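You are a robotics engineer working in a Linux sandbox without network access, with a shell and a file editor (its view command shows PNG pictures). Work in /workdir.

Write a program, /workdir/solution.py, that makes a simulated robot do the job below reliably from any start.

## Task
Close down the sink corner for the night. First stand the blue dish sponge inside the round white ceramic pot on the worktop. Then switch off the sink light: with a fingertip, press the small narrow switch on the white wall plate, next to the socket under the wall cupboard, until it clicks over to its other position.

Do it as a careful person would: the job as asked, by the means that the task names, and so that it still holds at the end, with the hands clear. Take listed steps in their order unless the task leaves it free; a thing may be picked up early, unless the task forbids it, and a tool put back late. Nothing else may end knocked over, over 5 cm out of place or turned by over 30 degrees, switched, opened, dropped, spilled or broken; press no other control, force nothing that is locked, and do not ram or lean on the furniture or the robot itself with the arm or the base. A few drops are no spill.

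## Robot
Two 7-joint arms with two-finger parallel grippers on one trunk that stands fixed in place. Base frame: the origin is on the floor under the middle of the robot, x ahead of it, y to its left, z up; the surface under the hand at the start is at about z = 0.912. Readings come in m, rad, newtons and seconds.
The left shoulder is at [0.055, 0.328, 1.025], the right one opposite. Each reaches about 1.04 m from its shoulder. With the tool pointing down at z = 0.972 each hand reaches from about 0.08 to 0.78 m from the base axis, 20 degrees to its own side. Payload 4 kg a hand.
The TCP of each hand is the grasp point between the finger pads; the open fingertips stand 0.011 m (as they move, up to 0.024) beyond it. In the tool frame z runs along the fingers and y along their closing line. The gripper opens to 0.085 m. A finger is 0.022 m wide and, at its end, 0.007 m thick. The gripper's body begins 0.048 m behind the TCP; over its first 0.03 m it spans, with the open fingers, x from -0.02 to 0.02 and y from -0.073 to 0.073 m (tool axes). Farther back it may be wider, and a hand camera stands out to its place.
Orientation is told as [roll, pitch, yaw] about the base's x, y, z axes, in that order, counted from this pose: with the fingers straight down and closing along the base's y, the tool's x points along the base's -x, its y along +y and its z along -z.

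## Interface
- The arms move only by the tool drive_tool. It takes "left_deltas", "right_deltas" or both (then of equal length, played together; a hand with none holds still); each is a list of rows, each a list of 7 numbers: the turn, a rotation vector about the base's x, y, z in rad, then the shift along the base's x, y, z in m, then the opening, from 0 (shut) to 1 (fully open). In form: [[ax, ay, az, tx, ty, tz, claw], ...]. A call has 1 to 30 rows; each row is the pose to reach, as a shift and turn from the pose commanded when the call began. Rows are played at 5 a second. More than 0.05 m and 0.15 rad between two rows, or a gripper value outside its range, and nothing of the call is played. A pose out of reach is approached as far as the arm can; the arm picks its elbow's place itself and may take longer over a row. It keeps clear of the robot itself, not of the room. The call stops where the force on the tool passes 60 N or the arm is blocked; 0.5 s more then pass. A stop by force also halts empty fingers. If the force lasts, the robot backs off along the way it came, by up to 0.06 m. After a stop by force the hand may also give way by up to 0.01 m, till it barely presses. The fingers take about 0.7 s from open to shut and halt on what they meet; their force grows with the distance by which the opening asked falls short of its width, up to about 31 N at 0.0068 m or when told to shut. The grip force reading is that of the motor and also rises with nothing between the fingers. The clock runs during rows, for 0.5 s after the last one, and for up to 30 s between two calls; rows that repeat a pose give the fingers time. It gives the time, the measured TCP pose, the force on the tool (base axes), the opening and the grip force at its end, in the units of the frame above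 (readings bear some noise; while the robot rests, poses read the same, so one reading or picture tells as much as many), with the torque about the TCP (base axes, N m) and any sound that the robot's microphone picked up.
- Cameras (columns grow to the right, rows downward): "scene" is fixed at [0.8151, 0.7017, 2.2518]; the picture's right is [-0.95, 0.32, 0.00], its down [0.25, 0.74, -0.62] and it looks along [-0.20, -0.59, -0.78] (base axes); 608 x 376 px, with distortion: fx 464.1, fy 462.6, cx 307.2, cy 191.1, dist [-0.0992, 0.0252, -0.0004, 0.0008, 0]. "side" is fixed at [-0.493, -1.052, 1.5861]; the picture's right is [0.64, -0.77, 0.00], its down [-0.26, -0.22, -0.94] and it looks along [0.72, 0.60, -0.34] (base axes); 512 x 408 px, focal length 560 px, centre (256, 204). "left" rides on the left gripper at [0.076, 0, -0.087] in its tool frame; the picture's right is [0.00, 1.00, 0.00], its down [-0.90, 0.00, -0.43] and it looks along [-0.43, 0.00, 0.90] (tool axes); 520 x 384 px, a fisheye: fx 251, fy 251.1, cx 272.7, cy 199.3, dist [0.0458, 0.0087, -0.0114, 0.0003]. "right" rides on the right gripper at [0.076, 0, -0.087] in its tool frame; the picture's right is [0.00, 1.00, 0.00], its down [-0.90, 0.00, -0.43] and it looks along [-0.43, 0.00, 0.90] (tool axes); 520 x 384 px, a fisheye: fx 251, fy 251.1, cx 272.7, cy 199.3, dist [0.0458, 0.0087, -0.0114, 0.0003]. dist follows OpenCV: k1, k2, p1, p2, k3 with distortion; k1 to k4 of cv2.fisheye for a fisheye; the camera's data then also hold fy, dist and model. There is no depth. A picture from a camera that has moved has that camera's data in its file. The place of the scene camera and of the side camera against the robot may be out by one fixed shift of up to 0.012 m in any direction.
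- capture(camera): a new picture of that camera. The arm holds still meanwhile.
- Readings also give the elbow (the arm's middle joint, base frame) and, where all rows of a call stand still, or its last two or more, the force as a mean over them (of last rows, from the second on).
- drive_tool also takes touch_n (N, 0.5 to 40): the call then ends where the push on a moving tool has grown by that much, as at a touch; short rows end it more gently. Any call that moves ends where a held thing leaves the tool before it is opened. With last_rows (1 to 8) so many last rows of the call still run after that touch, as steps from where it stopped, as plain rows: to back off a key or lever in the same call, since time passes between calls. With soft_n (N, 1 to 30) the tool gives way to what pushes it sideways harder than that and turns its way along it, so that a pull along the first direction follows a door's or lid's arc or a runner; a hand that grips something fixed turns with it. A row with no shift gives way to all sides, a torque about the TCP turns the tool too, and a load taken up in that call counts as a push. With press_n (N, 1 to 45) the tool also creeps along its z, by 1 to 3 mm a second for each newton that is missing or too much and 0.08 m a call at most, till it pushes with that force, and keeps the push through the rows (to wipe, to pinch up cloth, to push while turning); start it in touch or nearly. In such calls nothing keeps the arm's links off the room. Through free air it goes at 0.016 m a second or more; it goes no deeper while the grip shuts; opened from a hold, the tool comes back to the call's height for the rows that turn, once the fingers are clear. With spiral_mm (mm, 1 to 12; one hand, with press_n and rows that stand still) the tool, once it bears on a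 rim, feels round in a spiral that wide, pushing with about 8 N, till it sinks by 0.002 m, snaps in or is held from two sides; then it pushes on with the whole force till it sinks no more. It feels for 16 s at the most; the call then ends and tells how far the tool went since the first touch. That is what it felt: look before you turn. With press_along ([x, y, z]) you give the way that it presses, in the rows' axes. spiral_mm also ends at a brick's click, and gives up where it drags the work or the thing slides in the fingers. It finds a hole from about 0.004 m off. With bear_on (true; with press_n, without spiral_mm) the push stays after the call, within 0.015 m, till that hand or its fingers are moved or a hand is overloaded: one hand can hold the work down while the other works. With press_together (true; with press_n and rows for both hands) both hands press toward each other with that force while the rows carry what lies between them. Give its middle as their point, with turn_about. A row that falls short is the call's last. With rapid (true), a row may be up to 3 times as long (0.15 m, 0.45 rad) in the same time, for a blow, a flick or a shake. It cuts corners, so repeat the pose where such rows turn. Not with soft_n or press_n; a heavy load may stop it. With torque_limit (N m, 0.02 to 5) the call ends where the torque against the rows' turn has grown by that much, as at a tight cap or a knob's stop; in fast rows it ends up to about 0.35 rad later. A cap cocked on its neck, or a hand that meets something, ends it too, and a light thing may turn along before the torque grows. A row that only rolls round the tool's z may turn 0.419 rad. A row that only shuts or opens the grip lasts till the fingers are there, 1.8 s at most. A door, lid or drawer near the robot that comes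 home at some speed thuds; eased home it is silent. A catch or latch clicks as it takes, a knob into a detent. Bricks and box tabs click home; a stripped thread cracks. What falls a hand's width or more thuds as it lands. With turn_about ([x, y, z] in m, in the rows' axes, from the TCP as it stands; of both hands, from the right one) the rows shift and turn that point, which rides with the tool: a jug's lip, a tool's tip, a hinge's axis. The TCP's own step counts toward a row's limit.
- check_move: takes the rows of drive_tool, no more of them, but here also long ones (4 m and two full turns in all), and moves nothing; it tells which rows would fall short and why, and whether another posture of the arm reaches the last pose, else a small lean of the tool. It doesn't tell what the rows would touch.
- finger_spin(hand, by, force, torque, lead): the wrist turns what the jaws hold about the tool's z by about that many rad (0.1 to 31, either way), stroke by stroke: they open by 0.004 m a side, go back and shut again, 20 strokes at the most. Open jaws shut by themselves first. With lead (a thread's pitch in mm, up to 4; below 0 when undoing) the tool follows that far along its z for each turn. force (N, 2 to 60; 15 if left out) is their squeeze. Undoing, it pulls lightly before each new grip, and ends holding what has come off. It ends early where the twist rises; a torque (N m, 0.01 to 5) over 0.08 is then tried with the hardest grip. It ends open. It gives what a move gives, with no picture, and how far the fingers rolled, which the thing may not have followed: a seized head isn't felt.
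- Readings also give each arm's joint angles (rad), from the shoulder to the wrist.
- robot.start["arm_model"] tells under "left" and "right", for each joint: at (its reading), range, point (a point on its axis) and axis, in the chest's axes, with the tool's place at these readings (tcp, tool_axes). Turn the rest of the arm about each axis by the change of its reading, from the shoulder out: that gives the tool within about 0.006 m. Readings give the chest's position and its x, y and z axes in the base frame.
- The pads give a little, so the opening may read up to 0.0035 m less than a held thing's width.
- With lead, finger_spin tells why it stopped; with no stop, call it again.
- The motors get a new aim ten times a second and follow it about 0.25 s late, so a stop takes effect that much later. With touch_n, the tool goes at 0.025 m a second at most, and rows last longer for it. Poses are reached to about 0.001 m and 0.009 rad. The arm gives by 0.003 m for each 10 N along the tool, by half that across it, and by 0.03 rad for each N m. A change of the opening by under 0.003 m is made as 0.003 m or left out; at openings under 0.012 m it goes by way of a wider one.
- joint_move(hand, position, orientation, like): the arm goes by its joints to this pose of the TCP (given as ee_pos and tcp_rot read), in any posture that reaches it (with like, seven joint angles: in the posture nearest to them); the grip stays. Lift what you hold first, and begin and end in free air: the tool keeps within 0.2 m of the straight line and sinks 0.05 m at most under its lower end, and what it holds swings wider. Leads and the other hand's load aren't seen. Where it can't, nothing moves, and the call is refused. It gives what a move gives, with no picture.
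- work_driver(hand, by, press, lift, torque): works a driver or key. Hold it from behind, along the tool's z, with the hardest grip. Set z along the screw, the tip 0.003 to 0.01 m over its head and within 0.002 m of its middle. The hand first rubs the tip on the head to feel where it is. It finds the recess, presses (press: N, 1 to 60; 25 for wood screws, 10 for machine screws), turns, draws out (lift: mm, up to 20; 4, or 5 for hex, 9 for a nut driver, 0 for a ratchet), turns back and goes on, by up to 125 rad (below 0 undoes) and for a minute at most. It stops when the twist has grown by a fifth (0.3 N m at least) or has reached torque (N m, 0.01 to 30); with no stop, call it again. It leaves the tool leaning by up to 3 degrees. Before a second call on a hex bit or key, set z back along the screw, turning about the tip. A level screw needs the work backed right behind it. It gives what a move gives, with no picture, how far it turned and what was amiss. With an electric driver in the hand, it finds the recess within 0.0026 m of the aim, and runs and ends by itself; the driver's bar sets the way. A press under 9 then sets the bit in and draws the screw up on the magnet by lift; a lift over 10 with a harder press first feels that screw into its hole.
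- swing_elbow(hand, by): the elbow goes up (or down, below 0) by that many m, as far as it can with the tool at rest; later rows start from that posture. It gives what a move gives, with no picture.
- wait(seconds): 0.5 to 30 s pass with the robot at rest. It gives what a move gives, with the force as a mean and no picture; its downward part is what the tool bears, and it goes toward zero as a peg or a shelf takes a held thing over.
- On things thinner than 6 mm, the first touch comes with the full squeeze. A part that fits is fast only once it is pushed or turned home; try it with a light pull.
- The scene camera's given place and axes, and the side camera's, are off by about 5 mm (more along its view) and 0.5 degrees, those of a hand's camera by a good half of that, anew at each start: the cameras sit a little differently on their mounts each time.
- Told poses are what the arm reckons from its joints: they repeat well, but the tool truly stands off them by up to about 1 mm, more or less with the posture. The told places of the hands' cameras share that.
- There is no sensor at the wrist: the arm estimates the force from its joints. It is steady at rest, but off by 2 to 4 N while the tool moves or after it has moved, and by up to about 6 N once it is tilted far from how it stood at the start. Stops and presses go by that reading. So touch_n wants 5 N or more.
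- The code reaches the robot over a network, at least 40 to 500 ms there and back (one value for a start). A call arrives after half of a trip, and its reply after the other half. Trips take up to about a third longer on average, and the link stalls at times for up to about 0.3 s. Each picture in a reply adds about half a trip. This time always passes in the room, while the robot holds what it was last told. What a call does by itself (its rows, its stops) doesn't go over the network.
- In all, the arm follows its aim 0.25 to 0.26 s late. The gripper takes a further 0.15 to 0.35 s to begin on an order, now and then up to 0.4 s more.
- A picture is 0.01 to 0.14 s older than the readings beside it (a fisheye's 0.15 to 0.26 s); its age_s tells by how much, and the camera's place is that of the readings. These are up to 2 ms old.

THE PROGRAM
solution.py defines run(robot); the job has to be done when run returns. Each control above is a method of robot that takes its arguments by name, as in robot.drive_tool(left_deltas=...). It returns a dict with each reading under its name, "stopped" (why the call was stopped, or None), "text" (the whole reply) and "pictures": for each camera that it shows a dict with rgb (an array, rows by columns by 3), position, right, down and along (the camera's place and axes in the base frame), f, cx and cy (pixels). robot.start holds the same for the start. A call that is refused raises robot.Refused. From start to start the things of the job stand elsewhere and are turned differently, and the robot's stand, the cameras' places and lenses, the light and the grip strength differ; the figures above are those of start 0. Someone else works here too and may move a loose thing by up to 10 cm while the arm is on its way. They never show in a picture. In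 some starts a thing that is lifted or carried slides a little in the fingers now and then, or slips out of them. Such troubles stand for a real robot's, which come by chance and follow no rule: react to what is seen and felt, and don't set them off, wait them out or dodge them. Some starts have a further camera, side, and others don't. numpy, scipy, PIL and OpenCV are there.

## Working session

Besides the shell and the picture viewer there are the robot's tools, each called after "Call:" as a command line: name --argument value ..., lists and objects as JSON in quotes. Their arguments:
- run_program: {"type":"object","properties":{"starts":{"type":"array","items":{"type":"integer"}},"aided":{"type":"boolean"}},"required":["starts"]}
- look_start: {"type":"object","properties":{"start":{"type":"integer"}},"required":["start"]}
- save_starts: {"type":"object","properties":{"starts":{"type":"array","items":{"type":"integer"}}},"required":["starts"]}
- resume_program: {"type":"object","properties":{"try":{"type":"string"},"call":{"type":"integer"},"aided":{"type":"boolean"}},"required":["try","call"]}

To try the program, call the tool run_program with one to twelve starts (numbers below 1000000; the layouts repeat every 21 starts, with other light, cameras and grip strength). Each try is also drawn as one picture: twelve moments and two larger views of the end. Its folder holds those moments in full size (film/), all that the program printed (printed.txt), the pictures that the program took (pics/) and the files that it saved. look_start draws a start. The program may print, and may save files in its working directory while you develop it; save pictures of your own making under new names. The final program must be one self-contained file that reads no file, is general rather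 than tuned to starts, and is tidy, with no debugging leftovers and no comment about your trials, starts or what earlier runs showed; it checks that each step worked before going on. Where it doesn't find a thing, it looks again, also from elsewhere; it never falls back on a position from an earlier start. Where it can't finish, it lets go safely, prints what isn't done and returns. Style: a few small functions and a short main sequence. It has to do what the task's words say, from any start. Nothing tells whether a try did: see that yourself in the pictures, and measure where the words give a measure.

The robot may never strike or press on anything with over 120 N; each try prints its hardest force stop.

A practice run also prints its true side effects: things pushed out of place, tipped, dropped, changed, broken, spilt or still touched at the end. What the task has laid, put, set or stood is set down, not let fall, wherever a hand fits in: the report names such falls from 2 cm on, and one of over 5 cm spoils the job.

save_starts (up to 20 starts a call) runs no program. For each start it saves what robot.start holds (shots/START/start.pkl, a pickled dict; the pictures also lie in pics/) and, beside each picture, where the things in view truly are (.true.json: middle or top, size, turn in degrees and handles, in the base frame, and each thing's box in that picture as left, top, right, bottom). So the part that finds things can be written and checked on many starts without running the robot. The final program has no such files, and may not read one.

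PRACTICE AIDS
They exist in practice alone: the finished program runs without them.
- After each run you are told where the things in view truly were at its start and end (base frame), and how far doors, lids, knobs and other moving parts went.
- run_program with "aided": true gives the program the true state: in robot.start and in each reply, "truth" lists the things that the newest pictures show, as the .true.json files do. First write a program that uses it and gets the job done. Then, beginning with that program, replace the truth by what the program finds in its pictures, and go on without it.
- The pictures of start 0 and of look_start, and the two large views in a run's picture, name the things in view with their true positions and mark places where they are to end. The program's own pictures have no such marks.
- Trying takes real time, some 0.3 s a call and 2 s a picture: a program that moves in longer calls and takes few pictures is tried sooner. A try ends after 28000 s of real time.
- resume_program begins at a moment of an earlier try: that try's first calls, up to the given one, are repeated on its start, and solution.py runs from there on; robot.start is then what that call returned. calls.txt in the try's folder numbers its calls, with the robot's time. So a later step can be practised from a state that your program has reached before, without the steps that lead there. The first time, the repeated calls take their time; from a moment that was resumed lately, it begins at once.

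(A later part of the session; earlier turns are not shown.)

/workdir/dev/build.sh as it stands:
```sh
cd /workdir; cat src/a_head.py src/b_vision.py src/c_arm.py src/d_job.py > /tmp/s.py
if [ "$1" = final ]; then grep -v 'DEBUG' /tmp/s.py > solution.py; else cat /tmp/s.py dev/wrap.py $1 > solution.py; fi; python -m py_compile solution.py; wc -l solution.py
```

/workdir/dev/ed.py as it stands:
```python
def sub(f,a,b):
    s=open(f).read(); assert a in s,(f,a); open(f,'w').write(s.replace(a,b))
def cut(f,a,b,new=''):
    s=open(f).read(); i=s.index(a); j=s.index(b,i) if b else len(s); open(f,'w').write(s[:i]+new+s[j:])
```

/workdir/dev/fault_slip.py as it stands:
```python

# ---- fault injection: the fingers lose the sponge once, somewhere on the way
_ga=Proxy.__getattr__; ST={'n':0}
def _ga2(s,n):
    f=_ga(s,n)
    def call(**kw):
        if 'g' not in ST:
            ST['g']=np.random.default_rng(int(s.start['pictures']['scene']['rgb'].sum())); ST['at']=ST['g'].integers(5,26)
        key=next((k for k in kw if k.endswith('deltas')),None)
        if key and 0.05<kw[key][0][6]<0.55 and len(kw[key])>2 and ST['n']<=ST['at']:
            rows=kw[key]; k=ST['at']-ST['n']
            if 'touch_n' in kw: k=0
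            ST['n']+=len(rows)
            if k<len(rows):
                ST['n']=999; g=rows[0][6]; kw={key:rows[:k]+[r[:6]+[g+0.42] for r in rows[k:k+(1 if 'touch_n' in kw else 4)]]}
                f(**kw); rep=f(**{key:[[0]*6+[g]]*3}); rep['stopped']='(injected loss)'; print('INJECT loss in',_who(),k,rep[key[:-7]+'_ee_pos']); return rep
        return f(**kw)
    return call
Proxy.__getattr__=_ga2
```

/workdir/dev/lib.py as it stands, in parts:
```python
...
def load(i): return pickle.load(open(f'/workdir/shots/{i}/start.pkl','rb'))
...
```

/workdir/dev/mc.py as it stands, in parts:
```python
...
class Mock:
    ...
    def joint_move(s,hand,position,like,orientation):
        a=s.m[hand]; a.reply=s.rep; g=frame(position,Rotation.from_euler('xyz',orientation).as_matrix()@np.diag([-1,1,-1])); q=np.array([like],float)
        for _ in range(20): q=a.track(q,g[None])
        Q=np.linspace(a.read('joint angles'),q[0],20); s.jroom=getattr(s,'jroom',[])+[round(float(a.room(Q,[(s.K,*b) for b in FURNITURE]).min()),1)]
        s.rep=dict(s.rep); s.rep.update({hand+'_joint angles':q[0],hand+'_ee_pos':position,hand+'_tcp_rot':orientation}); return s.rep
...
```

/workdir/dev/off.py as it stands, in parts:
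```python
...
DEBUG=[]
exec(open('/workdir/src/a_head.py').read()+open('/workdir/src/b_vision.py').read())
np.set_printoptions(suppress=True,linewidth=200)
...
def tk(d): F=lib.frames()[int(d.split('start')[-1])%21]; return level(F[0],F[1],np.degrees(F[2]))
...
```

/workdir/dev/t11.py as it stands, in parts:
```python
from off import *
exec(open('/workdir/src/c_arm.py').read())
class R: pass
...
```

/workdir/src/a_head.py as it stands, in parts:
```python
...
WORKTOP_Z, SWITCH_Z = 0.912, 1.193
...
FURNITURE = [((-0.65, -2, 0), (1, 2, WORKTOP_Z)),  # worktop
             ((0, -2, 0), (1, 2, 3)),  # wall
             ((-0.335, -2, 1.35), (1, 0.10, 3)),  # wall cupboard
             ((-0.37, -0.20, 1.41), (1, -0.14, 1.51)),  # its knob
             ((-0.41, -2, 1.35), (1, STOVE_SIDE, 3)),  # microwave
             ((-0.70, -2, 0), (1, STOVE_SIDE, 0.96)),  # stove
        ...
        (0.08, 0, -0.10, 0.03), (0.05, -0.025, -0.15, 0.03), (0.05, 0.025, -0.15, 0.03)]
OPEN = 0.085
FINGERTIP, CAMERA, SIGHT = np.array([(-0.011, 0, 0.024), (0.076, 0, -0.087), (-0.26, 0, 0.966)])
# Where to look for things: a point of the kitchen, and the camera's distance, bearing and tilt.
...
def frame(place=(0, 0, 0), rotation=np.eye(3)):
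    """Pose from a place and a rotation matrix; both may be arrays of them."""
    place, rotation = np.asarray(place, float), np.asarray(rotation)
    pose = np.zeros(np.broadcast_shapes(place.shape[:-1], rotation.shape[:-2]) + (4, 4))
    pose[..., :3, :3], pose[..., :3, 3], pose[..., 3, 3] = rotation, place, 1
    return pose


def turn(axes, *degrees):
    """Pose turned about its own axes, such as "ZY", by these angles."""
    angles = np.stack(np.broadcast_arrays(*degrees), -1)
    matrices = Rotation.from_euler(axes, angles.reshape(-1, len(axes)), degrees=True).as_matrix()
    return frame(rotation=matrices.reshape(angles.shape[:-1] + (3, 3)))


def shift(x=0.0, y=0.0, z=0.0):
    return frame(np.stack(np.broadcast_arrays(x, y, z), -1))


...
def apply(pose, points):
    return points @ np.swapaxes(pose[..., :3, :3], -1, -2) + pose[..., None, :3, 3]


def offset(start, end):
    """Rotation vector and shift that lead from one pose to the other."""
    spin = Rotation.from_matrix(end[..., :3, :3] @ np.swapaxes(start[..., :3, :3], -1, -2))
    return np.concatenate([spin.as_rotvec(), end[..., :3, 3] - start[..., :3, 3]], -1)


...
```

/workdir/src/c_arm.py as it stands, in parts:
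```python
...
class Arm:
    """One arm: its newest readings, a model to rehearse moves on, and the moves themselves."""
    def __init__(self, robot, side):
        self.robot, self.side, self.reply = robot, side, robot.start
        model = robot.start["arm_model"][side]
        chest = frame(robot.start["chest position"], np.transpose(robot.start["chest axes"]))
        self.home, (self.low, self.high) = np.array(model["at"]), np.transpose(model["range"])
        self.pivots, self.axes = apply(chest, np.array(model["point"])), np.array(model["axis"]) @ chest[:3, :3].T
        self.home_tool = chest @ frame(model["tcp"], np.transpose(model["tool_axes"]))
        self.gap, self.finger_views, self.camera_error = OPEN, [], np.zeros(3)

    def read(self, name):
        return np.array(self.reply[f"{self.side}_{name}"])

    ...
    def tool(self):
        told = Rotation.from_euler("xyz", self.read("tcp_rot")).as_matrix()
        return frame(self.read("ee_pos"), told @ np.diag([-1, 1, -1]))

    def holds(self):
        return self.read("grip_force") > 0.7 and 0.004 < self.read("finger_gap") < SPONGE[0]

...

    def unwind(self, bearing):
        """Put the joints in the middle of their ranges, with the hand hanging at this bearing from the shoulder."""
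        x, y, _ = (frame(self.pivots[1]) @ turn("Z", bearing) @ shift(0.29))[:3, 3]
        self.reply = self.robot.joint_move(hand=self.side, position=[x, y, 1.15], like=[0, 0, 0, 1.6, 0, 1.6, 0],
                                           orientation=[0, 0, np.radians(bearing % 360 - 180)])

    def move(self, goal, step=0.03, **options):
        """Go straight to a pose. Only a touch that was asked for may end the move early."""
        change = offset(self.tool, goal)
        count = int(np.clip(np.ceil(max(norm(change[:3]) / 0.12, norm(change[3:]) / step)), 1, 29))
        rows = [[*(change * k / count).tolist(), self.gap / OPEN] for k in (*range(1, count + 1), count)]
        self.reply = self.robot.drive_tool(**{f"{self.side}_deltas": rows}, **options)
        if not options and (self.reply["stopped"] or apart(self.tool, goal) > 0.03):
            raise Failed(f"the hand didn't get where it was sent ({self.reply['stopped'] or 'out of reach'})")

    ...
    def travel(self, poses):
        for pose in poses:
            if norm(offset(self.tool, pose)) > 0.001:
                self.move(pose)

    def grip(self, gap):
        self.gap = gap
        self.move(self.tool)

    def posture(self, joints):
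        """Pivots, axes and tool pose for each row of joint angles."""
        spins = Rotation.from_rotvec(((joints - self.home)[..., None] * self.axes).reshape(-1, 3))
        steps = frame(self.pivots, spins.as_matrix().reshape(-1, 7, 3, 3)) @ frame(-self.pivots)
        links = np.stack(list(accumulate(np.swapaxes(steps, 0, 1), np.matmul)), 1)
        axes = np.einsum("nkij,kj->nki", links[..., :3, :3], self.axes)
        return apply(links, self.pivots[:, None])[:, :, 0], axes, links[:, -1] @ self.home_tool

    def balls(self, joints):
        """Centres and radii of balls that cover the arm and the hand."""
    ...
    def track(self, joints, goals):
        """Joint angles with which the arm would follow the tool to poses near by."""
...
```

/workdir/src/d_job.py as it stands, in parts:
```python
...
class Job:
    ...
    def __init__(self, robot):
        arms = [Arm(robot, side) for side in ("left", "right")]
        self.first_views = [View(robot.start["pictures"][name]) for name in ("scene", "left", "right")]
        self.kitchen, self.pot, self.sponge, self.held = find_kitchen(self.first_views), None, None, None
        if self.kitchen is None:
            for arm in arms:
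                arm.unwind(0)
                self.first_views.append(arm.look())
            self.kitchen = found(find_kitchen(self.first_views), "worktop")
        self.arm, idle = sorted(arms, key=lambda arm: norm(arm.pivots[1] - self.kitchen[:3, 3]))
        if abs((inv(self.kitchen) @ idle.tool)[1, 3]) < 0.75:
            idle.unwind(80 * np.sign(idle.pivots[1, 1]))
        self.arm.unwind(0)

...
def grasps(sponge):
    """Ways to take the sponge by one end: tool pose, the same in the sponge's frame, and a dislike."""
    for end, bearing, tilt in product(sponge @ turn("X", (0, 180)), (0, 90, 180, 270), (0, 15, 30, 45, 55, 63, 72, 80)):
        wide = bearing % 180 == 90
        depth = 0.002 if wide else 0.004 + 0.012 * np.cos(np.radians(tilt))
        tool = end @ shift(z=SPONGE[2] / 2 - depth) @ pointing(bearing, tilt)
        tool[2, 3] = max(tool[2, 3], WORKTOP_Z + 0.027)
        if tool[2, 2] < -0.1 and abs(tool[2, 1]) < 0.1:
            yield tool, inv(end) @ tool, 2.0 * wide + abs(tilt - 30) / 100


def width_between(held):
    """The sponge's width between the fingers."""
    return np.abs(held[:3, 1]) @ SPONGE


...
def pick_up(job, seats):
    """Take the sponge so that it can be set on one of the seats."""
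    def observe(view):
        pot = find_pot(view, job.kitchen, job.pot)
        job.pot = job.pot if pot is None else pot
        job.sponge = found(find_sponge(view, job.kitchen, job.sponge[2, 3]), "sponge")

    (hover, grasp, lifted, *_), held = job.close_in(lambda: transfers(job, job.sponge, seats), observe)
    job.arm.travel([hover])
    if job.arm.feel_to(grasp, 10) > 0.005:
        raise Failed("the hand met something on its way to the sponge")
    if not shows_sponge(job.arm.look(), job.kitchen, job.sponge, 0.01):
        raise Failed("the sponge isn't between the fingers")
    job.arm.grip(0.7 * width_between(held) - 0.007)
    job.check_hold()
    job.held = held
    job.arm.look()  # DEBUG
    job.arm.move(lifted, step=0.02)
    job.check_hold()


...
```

```bash
cd /workdir && python - <<'E'
import sys; sys.path.insert(0,'dev')
from ed import *
c,d='src/c_arm.py','src/d_job.py'
sub(d,"job.arm.grip(0.7 * width_between(held) - 0.007)","job.arm.grip(width_between(held) - 0.014)")
sub(c,'self.read("grip_force") > 0.7','self.read("grip_force") > 0.5')
cut(c,"    def unwind(self, bearing):","    def move(self",'')
sub(c,'''    def posture(self, joints):''','''    def swing(self, outward):
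        """Take the hand round the shoulder, close by it, to this many degrees from straight ahead."""
        x, y, _ = self.tool[:3, 3] - self.pivots[1]
        bearings = np.linspace(np.degrees(np.arctan2(y, x)), outward * np.sign(self.pivots[1, 1]), 3)
        arc = shift(*self.pivots[1, :2], 1.15) @ turn("Z", bearings) @ shift(0.29)
        self.travel(arc[1:] @ turn("Z", -bearings[0]) @ frame(rotation=self.tool[:3, :3]))

    def unwind(self):
        """Put the joints in the middle of their ranges. The hand turns beside the robot, clear of the furniture."""
        self.swing(ASIDE)
        yaw = np.radians(ASIDE - 180) * np.sign(self.pivots[1, 1])
        self.reply = self.robot.joint_move(hand=self.side, position=self.tool[:3, 3].tolist(),
                                           orientation=[0, 0, yaw], like=[0, 0, 0, 1.6, 0, 1.6, 0])
        self.swing(0)

    def posture(self, joints):''')
sub('src/a_head.py',"OPEN = 0.085\n","OPEN, ASIDE = 0.085, 80\n")
sub(d,'''            for arm in arms:
                arm.unwind(0)
''','''            for arm, outward in product(arms, (-20, 20)):
                arm.swing(outward)
''')
sub(d,'''            idle.unwind(80 * np.sign(idle.pivots[1, 1]))
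        self.arm.unwind(0)''','''            idle.swing(ASIDE)
        self.arm.unwind()''')
sub(d,"        if tool[2, 2] < -0.1 and abs(tool[2, 1]) < 0.1:","        if tool[2, 2] < -0.1 and abs(tool[2, 1]) < 0.1 and apply(tool, CAMERA)[0, 2] > WORKTOP_Z + 0.05:")
E
grep -h "pick_up/feel_to" runs/011_*/trace.txt | cut -c1-120
cat > dev/t12.py <<'E'
# offline: rehearse the swings of both arms from all saved start postures
from off import *
exec(open('/workdir/src/c_arm.py').read())
class R: pass
S=[(n,lib.load(n)) for n in range(40)]+[(int(d.split('start')[-1]),pickle.load(open(d+'/log.pkl','rb'))[0][2]) for d in glob.glob('/workdir/runs/0*') if d.split('/')[-1]>='008' and glob.glob(d+'/log.pkl')]
for n,s in sorted(S,key=lambda s:s[0]%21):
    r=R(); r.start=s; K=tk(f'start{n}'); arms=[Arm(r,x) for x in('left','right')]
    w,idle=sorted(arms,key=lambda a:norm(a.pivots[1]-K[:3,3])); out=f'{n%21} {n}'
    for a in [w]+[idle]*int(abs((inv(K)@idle.tool)[1,3])<0.75):
        P=[]; a.travel=lambda p:P.extend(p); a.swing(80); q=a.read('joint angles')[None]; Q=[q[0]]
        for p in P:
            for left in range(12,0,-1):
                t=a.posture(q)[2]; ch=offset(t,p[None])/left
                q=a.track(q,frame(t[:,:3,3]+ch[:,3:],Rotation.from_rotvec(ch[:,:3]).as_matrix()@t[:,:3,:3])); Q.append(q[0])
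        Q=np.array(Q); c,rad=a.balls(Q); p=apply(inv(K),c)
        g=np.array([(norm(p-np.clip(p,lo,hi),axis=-1)-rad).min(1) for lo,hi in FURNITURE+[((-0.51,1.08,0),(-0.37,1.22,1.2))]]).min(0)
        out+=f' | {a.side[0]} gap {g[0]:.2f}>{g.min():.2f} lim {np.minimum(a.high-Q,Q-a.low).min():.2f} miss {norm(offset(a.posture(q)[2][0],P[-1])):.3f}'
    print(out)
E
cd dev; python t12.py | awk '!s[$1 $4 $8 $12 $16]++' | cut -c1-110
```

```text
  c10 32.4 pick_up/feel_to/call [0.3643, -0.6219, 1.0018] (-4, 45) F[-2.8, -0.4, -0.2] g0.0852/0.0 q[ 0.8 -0.7  1.5  2.2
  c23 63.8 pick_up/feel_to/call [0.3736, -0.4733, 0.9963] (-98, 72) F[-2.6, -2.1, -0.1] g0.0852/0.1 q[ 0.4  0.6 -0.   2.
  c10 30.8 pick_up/feel_to/call [0.4539, -0.642, 0.9892] (10, 30) F[0.4, -1.3, 2.1] g0.0853/0.0 q[ 1.4 -0.6  2.   1.8  0
  c10 31.3 pick_up/feel_to/call [0.3161, -0.4488, 1.0017] (51, 55) F[-1.5, 0.5, 1.1] g0.0851/0.0 q[ 0.9 -1.   1.5  2.2  
  c23 58.9 pick_up/feel_to/call [0.4476, -0.5668, 0.9904] (-54, 45) F[0.4, 0.1, 0.4] g0.0849/0.0 q[-1.2  0.3 -1.1  2.2  
  c11 42.0 pick_up/feel_to/call [0.5532, -0.1094, 0.9948] (-3, 63) F[-2.6, 2.4, -1.3] g0.0851/0.2 q[ 1.   0.7 -0.1  1.7 
  c26 76.2 pick_up/feel_to/call [0.6863, 0.1851, 0.9388] (105, 27) F[-3.4, 1.9, -0.1] g0.0847/0.1 q[-0.   0.8 -0.1  1.1 
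  c11 44.6 pick_up/feel_to/call [0.3622, -0.3857, 0.9918] (54, 45) F[1.1, -0.9, -0.4] g0.0853/0.1 q[ 1.2 -1.1  1.2  2.2 
  c28 75.6 pick_up/feel_to/call [0.3668, -0.4127, 0.9459] (-143, 35) F[2.3, 0.2, -1.4] g0.0853/0.1 q[-0.1  0.1  0.8  2.4
  c10 38.7 pick_up/feel_to/call [0.2122, -0.6299, 1.0023] (10, 63) F[-4.3, -2.2, 2.3] g0.0853/0.0 q[ 0.4 -1.3  1.4  2.1 
  c23 74.4 pick_up/feel_to/call [0.422, -0.5344, 0.9391] (-168, 27) F[-1.2, -0.6, 1.9] g0.0853/0.0 q[-0.4  0.2  0.5  2.1
  c10 41.3 pick_up/feel_to/call [0.5845, 0.0697, 1.0021] (43, 45) F[1.7, 0.8, -1.6] g0.0852/0.0 q[ 0.3  0.5 -0.5  1.7  0
  c24 72.6 pick_up/feel_to/call [0.4456, 0.0643, 0.9386] (-175, 60) F[-1.5, 2.5, -3.6] g0.0847/0.0 q[ 1.   0.6 -0.4  2. 
  c34 101.0 pick_up/feel_to/call [0.4448, 0.065, 0.9384] (-174, 60) F[-1.8, 3.6, -2.9] g0.0847/0.0 q[ 1.   0.6 -0.4  2. 
  c44 129.4 pick_up/feel_to/call [0.4452, 0.0639, 0.9388] (-175, 60) F[-0.7, 2.7, -2.6] g0.0847/0.1 q[ 1.   0.7 -0.4  2.
  c54 157.8 pick_up/feel_to/call [0.4451, 0.0641, 0.9386] (-174, 60) F[-1.2, 3.4, -1.7] g0.0847/0.1 q[ 1.   0.6 -0.4  2.
  c64 186.5 pick_up/feel_to/call [0.4449, 0.0645, 0.9388] (-174, 60) F[-0.5, 2.0, -2.6] g0.0847/0.1 q[ 1.   0.7 -0.4  2.
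  c74 215.7 pick_up/feel_to/call [0.4444, 0.0644, 0.9386] (-175, 60) F[-0.8, 2.6, -2.6] g0.0847/0.0 q[ 1.   0.7 -0.4  2.
  c84 244.7 pick_up/feel_to/call [0.4455, 0.0639, 0.9385] (-174, 60) F[-1.6, 2.8, -4.1] g0.0847/0.1 q[ 1.   0.7 -0.4  2.
  c10 39.3 pick_up/feel_to/call [0.5382, -0.066, 0.991] (-45, 45) F[0.2, 0.1, 0.1] g0.0852/0.1 q[ 0.7  0.7 -0.4  1.4  1.
0 0 | r gap 0.16>0.16 lim 0.42 miss 0.000
0 42 | r gap 0.16>0.16 lim 0.43 miss 0.000
1 1 | l gap 0.21>0.21 lim 0.08 miss 0.000 | r gap 0.13>0.13 lim 0.11 miss 0.000
1 22 | l gap 0.21>0.21 lim 0.11 miss 0.000 | r gap 0.13>0.13 lim 0.03 miss 0.000
1 64 | l gap 0.21>0.21 lim 0.14 miss 0.000 | r gap 0.13>0.13 lim 0.11 miss 0.000
2 2 | r gap 0.16>0.16 lim 0.43 miss 0.000
2 23 | r gap 0.11>0.11 lim 0.03 miss 0.000
3 3 | r gap 0.18>0.18 lim 0.03 miss 0.000
3 24 | r gap 0.18>0.18 lim 0.07 miss 0.000
3 45 | r gap 0.19>0.19 lim 0.42 miss 0.000
3 48555 | r gap 0.19>0.19 lim 0.43 miss 0.000
4 4 | r gap 0.17>0.17 lim 0.05 miss 0.000
4 25 | r gap 0.17>0.17 lim 0.07 miss 0.000
4 88 | r gap 0.17>0.17 lim 0.43 miss 0.000
5 5 | l gap 0.21>0.21 lim 0.08 miss 0.000 | r gap 0.16>0.16 lim 0.04 miss 0.000
5 26 | l gap 0.21>0.21 lim 0.05 miss 0.000 | r gap 0.16>0.16 lim 0.11 miss 0.000
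5 47 | l gap 0.21>0.21 lim 0.10 miss 0.000 | r gap 0.08>0.08 lim 0.00 miss 0.000
5 89 | l gap 0.21>0.21 lim 0.08 miss 0.000 | r gap 0.16>0.16 lim 0.11 miss 0.000
6 6 | r gap 0.06>0.06 lim 0.03 miss 0.000 | l gap 0.03>0.03 lim 0.14 miss 0.000
6 27 | r gap 0.06>0.06 lim 0.07 miss 0.000 | l gap 0.03>0.03 lim 0.07 miss 0.000
7 7 | r gap 0.18>0.18 lim 0.42 miss 0.000
7 982345 | r gap 0.11>0.10 lim 0.03 miss 0.000
7 70 | r gap 0.11>0.10 lim 0.02 miss 0.000
7 37009 | r gap 0.18>0.18 lim 0.43 miss 0.000
8 8 | r gap 0.20>0.19 lim 0.07 miss 0.000 | l gap 0.15>0.15 lim 0.07 miss 0.000
8 29 | r gap 0.20>0.19 lim 0.05 miss 0.000 | l gap 0.15>0.15 lim 0.05 miss 0.000
8 71 | r gap 0.20>0.19 lim 0.03 miss 0.000 | l gap 0.15>0.15 lim 0.14 miss 0.000
9 9 | l gap 0.21>0.21 lim 0.08 miss 0.000 | r gap 0.16>0.16 lim 0.11 miss 0.000
9 30 | l gap 0.21>0.21 lim 0.05 miss 0.000 | r gap 0.16>0.16 lim 0.11 miss 0.000
9 93 | l gap 0.21>0.21 lim 0.10 miss 0.000 | r gap 0.09>0.09 lim 0.00 miss 0.000
10 10 | r gap 0.20>0.20 lim 0.42 miss 0.000
11 11 | r gap 0.11>0.11 lim 0.04 miss 0.000 | l gap 0.21>0.21 lim 0.08 miss 0.000
11 32 | r gap 0.11>0.11 lim 0.05 miss 0.000 | l gap 0.21>0.21 lim 0.13 miss 0.000
12 12 | r gap 0.11>0.11 lim 0.08 miss 0.000 | l gap 0.06>0.06 lim 0.08 miss 0.000
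12 54 | r gap 0.11>0.11 lim 0.08 miss 0.000 | l gap 0.06>0.06 lim 0.06 miss 0.000
12 75 | r gap 0.11>0.11 lim 0.07 miss 0.000 | l gap 0.06>0.06 lim 0.07 miss 0.000
13 13 | r gap 0.09>0.09 lim 0.00 miss 0.000 | l gap 0.21>0.21 lim 0.08 miss 0.000
13 34 | r gap 0.16>0.16 lim 0.07 miss 0.000 | l gap 0.21>0.21 lim 0.05 miss 0.000
13 76 | r gap 0.09>0.09 lim 0.00 miss 0.000 | l gap 0.21>0.21 lim 0.06 miss 0.000
13 260770 | r gap 0.16>0.16 lim 0.04 miss 0.000 | l gap 0.21>0.21 lim 0.08 miss 0.000
14 14 | r gap 0.15>0.15 lim 0.06 miss 0.000 | l gap 0.06>0.06 lim 0.05 miss 0.000
14 35 | r gap 0.15>0.15 lim 0.07 miss 0.000 | l gap 0.06>0.06 lim 0.07 miss 0.000
14 56 | r gap 0.03>0.03 lim 0.00 miss 0.000 | l gap 0.06>0.06 lim 0.07 miss 0.000
15 15 | r gap 0.21>0.21 lim 0.08 miss 0.000
15 36 | r gap 0.21>0.21 lim 0.03 miss 0.000
15 57 | r gap 0.21>0.21 lim 0.06 miss 0.000
16 16 | r gap 0.06>0.06 lim 0.04 miss 0.000 | l gap 0.13>0.13 lim 0.08 miss 0.000
16 37 | r gap 0.06>0.06 lim 0.05 miss 0.000 | l gap 0.13>0.13 lim 0.08 miss 0.000
16 1003 | r gap 0.06>0.06 lim 0.05 miss 0.000 | l gap 0.13>0.13 lim 0.06 miss 0.000
17 17 | l gap 0.21>0.21 lim 0.05 miss 0.000 | r gap 0.14>0.14 lim 0.03 miss 0.000
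17 38 | l gap 0.21>0.21 lim 0.08 miss 0.000 | r gap 0.14>0.14 lim 0.11 miss 0.000
17 59 | l gap 0.21>0.21 lim 0.11 miss 0.000 | r gap 0.14>0.14 lim 0.03 miss 0.000
18 18 | l gap 0.21>0.21 lim 0.08 miss 0.000 | r gap 0.16>0.16 lim 0.11 miss 0.000
18 39 | l gap 0.21>0.21 lim 0.12 miss 0.000 | r gap 0.16>0.16 lim 0.04 miss 0.000
19 19 | l gap 0.21>0.21 lim 0.14 miss 0.000 | r gap 0.16>0.16 lim 0.11 miss 0.000
19 61 | l gap 0.21>0.21 lim 0.06 miss 0.000 | r gap 0.16>0.16 lim 0.11 miss 0.000
20 20 | r gap 0.16>0.16 lim 0.42 miss 0.000
20 62 | r gap 0.09>0.09 lim 0.07 miss 0.000
```

```bash
cd /workdir && python - <<'E'
import sys; sys.path.insert(0,'dev')
from ed import *
c,d='src/c_arm.py','src/d_job.py'
cut(c,"    def swing(self, outward):","    def posture(self",'''    def swing(self, outward, roll=0):
        """Take the hand round the shoulder, close by it, to this many degrees from straight ahead."""
        x, y, _ = self.tool[:3, 3] - self.pivots[1]
        bearings = np.linspace(np.degrees(np.arctan2(y, x)), outward * np.sign(self.pivots[1, 1]), 3)
        arc = shift(*self.pivots[1, :2], 1.15) @ turn("Z", bearings[1:]) @ shift(0.29) @ turn("Z", -bearings[0])
        self.travel(arc @ frame(rotation=self.tool[:3, :3]) @ turn("Z", (roll / 2, roll)))

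    def park(self):
        """Put the hand beside the robot, clear of the furniture, rolling the wrist away from its limit."""
        self.swing(ASIDE, -np.degrees(self.read("joint angles")[6]) / 3)

    def unwind(self):
        """Bring the joints to the middle of their ranges, with the hand ahead of the shoulder."""
        self.park()
        yaw = np.radians(ASIDE - 180) * np.sign(self.pivots[1, 1])
        self.reply = self.robot.joint_move(hand=self.side, position=self.tool[:3, 3].tolist(),
                                           orientation=[0, 0, yaw], like=[0, 0, 0, 1.6, 0, 1.6, 0])
        self.swing(0)

''')
sub(d,"idle.swing(ASIDE)","idle.park()")
sub('dev/t12.py',"a.swing(80)","a.park()")
sub('dev/t12.py',"lim {np.minimum(a.high-Q,Q-a.low).min():.2f}","lim {np.minimum(a.high-Q,Q-a.low)[6:].min():.2f}#{np.minimum(a.high-Q,Q-a.low)[6:].min(0).argmin()}")
E
cd dev; python t12.py | awk '!s[$1 $4 $8 $12 $16]++' | cut -c1-110 | awk 'NR%3==0'
```

```text
1 1 | l gap 0.21>0.21 lim 0.40#5 miss 0.000 | r gap 0.13>0.13 lim 0.00#6 miss 0.024
2 2 | r gap 0.16>0.16 lim 0.43#5 miss 0.000
3 45 | r gap 0.19>0.19 lim 0.42#5 miss 0.000
4 25 | r gap 0.17>0.17 lim 0.00#5 miss 0.023
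5 26 | l gap 0.21>0.21 lim 0.41#5 miss 0.000 | r gap 0.16>0.16 lim 0.00#6 miss 0.024
6 6 | r gap 0.06>0.06 lim 0.00#5 miss 0.015 | l gap 0.03>0.03 lim 0.27#5 miss 0.000
7 7 | r gap 0.18>0.18 lim 0.42#5 miss 0.000
8 8 | r gap 0.20>0.19 lim 0.00#5 miss 0.022 | l gap 0.15>0.15 lim 0.41#5 miss 0.000
9 9 | l gap 0.21>0.21 lim 0.40#5 miss 0.000 | r gap 0.16>0.16 lim 0.00#6 miss 0.024
10 10 | r gap 0.20>0.20 lim 0.42#5 miss 0.000
12 12 | r gap 0.11>0.11 lim 0.00#0 miss 0.387 | l gap 0.06>0.06 lim 0.41#5 miss 0.000
13 13 | r gap 0.09>0.09 lim 0.00#6 miss 0.029 | l gap 0.21>0.21 lim 0.40#5 miss 0.000
13 260770 | r gap 0.16>0.16 lim 0.00#5 miss 0.026 | l gap 0.21>0.21 lim 0.40#5 miss 0.000
14 56 | r gap 0.03>0.03 lim 0.00#6 miss 0.029 | l gap 0.06>0.06 lim 0.40#5 miss 0.000
16 16 | r gap 0.06>0.06 lim 0.00#5 miss 0.026 | l gap 0.13>0.13 lim 0.40#5 miss 0.000
17 38 | l gap 0.21>0.21 lim 0.41#5 miss 0.000 | r gap 0.14>0.14 lim 0.00#6 miss 0.024
18 39 | l gap 0.21>0.21 lim 0.25#5 miss 0.000 | r gap 0.16>0.16 lim 0.00#5 miss 0.026
20 20 | r gap 0.16>0.16 lim 0.42#5 miss 0.000
```

```bash
cd /workdir/dev && cat > t13.py <<'E'
from off import *
exec(open('/workdir/src/c_arm.py').read())
class R: pass
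r=R(); r.start=lib.load(12)
for side in('left','right'):
    a=Arm(r,side); print(a.low,a.high); print(a.axes.round(2).tolist()); print(a.pivots.round(3).tolist())
    P=[]; a.travel=lambda p:P.extend(p); a.park(); q=a.read('joint angles')[None]; print(q)
    for p in P:
        print(p[:3].round(2).tolist())
        for left in range(12,0,-1):
            t=a.posture(q)[2]; ch=offset(t,p[None])/left
            q=a.track(q,frame(t[:,:3,3]+ch[:,3:],Rotation.from_rotvec(ch[:,:3]).as_matrix()@t[:,:3,:3]))
            if left%4==1: print(q.round(2))
E
python t13.py; grep -h "unwind" ../runs/010_*/trace.txt | cut -c1-150 | head -8
```

```text
[-3.05433 -2.19911 -3.05433  0.03491 -3.05433 -2.04204 -3.05433] [3.05433 2.19911 3.05433 2.53073 3.05433 2.04204 3.05433]
[[0.0, 0.0, -1.0], [-0.94, -0.33, 0.0], [0.12, -0.34, 0.93], [-0.51, 0.78, 0.35], [0.85, 0.52, 0.08], [-0.52, 0.85, 0.0], [0.0, 0.0, -1.0]]
[[0.06, 0.33, 0.896], [0.055, 0.328, 1.025], [0.074, 0.254, 1.221], [0.103, 0.177, 1.414], [0.284, 0.28, 1.43], [0.374, 0.335, 1.438], [0.374, 0.336, 1.271]]
[[-1.909 -0.374 -1.344  1.569 -0.363  1.651 -2.592]]
[[-0.97, -0.25, -0.0, 0.27], [-0.25, 0.97, 0.0, 0.52], [-0.0, 0.0, -1.0, 1.15]]
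[[-1.9  -0.3  -1.21  1.61 -0.28  1.64 -2.54]]
[[-1.94 -0.23 -1.12  1.61 -0.21  1.63 -2.49]]
[[-2.01 -0.13 -1.1   1.57 -0.11  1.63 -2.48]]
[[-0.87, -0.49, -0.0, 0.11], [-0.49, 0.87, 0.0, 0.61], [0.0, 0.0, -1.0, 1.15]]
[[-2.06 -0.16 -0.9   1.6  -0.12  1.63 -2.33]]
[[-2.12 -0.13 -0.78  1.6  -0.09  1.63 -2.23]]
[[-2.18 -0.06 -0.7   1.57 -0.04  1.62 -2.17]]
[-3.05433 -2.19911 -3.05433  0.03491 -3.05433 -2.04204 -3.05433] [3.05433 2.19911 3.05433 2.53073 3.05433 2.04204 3.05433]
[[0.0, 0.0, 1.0], [0.94, -0.33, 0.0], [-0.12, -0.34, -0.93], [0.51, 0.78, -0.35], [-0.85, 0.52, -0.08], [0.52, 0.85, 0.0], [-0.0, 0.0, 1.0]]
[[0.06, -0.33, 0.896], [0.055, -0.328, 1.025], [0.074, -0.254, 1.221], [0.102, -0.177, 1.415], [0.283, -0.28, 1.43], [0.373, -0.335, 1.439], [0.374, -0.335, 1.271]]
[[-1.908 -0.37  -1.344  1.569 -0.363  1.653 -2.594]]
[[-0.44, 0.9, 0.0, 0.27], [0.9, 0.44, -0.0, -0.52], [-0.0, 0.0, -1.0, 1.15]]
[[-1.98 -0.38 -1.18  1.61 -0.35  1.68 -2.73]]
[[-2.16 -0.38 -1.11  1.61 -0.34  1.7  -2.85]]
[[-2.46 -0.38 -1.15  1.57 -0.35  1.72 -2.98]]
[[0.62, 0.79, 0.0, 0.11], [0.79, -0.62, -0.0, -0.61], [-0.0, 0.0, -1.0, 1.15]]
[[-2.66 -0.43 -1.05  1.6  -0.38  1.75 -3.05]]
[[-2.99 -0.5  -1.02  1.6  -0.43  1.79 -3.05]]
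[[-3.05 -0.51 -1.06  1.58 -0.45  1.8  -3.05]]
  c1 8.8 __init__/unwind [0.1152, 0.6136, 1.15] (80, 0) F[1.1, 2.1, 0.8] g0.0851/0.0 q[-0.7 -0.1  0.6  1.6  0.1  1.6 -0.1]
  c2 18.2 __init__/unwind [0.3555, -0.3309, 1.15] (0, 0) F[0.5, 0.1, -1.6] g0.0851/0.1 q[ 0.2 -0.1  0.2  1.6  0.   1.6 -0. ]
  c1 7.3 __init__/unwind [0.3442, -0.3289, 1.1501] (0, 0) F[0.3, -2.3, 0.9] g0.0853/0.0 q[-0.1 -0.1 -0.1  1.6 -0.   1.6  0. ]
  c1 7.3 __init__/unwind [0.3447, -0.3292, 1.1502] (0, 0) F[0.5, 0.0, -1.9] g0.0852/0.1 q[-0.1 -0.1 -0.1  1.6 -0.   1.6  0. ]
  c1 8.5 __init__/unwind [0.115, -0.6135, 1.1504] (-80, 0) F[1.5, 0.6, 2.3] g0.085/0.1 q[-0.7 -0.1  0.6  1.6  0.1  1.6 -0.1]
  c2 16.3 __init__/unwind [0.355, 0.3278, 1.1504] (0, 0) F[0.4, 0.1, -0.7] g0.085/0.0 q[ 0.  -0.   0.   1.6  0.   1.6 -0. ]
  c1 8.9 __init__/unwind [0.1053, 0.6139, 1.1498] (80, 0) F[0.3, -1.1, -1.9] g0.0851/0.1 q[-0.7 -0.1  0.7  1.6  0.1  1.6 -0.1]
  c2 16.4 __init__/unwind [0.3544, -0.3276, 1.1498] (0, 0) F[-0.6, 0.2, 1.2] g0.0851/0.0 q[ 0.1 -0.1  0.1  1.6  0.   1.6 -0. ]
```

```bash
cd /workdir && python - <<'E'
import sys; sys.path.insert(0,'dev')
from ed import *
c,d='src/c_arm.py','src/d_job.py'
cut(c,"    def swing(self, outward","    def posture(self",'''    def swing(self, bearing, roll=0):
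        """Take the hand round the shoulder, close by it, to this bearing, and roll it by so many degrees."""
        x, y, _ = self.tool[:3, 3] - self.pivots[1]
        bearings = np.linspace(np.degrees(np.arctan2(y, x)), bearing, 3)
        arc = shift(*self.pivots[1, :2], 1.15) @ turn("Z", bearings[1:]) @ shift(0.29) @ turn("Z", -bearings[0])
        self.travel(arc @ frame(rotation=self.tool[:3, :3]) @ turn("Z", (roll / 2, roll)))

    def park(self):
        """Put the hand beside the robot, clear of the furniture, rolling the wrist away from its limit."""
        self.swing(self.outward * PARKED, -self.outward * np.degrees(self.read("joint angles")[6]) / 3)

    def unwind(self):
        """Bring the joints to the middle of their ranges, with the hand ahead of the shoulder."""
        self.park()
        self.reply = self.robot.joint_move(hand=self.side, position=self.tool[:3, 3].tolist(),
                                           orientation=[0, 0, self.outward * np.radians(PARKED - 180)],
                                           like=[0, 0, 0, 1.6, 0, 1.6, 0])
        self.swing(0)

''')
sub(c,"""        self.robot, self.side, self.reply = robot, side, robot.start
""","""        self.robot, self.side, self.outward, self.reply = robot, side, 1 if side == "left" else -1, robot.start
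""")
sub('src/a_head.py',"OPEN, ASIDE = 0.085, 80\n","OPEN = 0.085\nPARKED = 80  # bearing of a parked hand from its shoulder\n")
sub(d,'''            for arm, outward in product(arms, (-20, 20)):
                arm.swing(outward)''','''            for arm, bearing in product(arms, (-20, 20)):
                arm.swing(bearing)''')
E
cd dev; python t12.py | tr '|' '\n' | grep gap | sort | uniq -c | sort -k6,6 | head -8;  python t12.py | tr '|' '\n' | grep gap | awk '{print $3}' | sort | uniq | tr '\n' ' '
```

```text
      1  r gap 0.03>0.03 lim 0.05#6 miss 0.000 
      1  r gap 0.08>0.08 lim 0.05#6 miss 0.000
      1  r gap 0.09>0.09 lim 0.05#6 miss 0.000
      3  r gap 0.09>0.09 lim 0.05#6 miss 0.000 
      2  r gap 0.13>0.13 lim 0.14#5 miss 0.000
      2  r gap 0.14>0.14 lim 0.14#5 miss 0.000
      1  r gap 0.16>0.16 lim 0.16#5 miss 0.000 
      2  r gap 0.16>0.16 lim 0.16#5 miss 0.000
0.03>0.03 0.06>0.06 0.08>0.08 0.09>0.09 0.11>0.10 0.11>0.11 0.13>0.13 0.14>0.14 0.15>0.15 0.16>0.16 0.17>0.17 0.18>0.18 0.19>0.19 0.20>0.19 0.20>0.20 0.21>0.21 
```

```bash
cd /workdir && bash dev/build.sh dev/fault_slip.py
```

```text
789 solution.py
```

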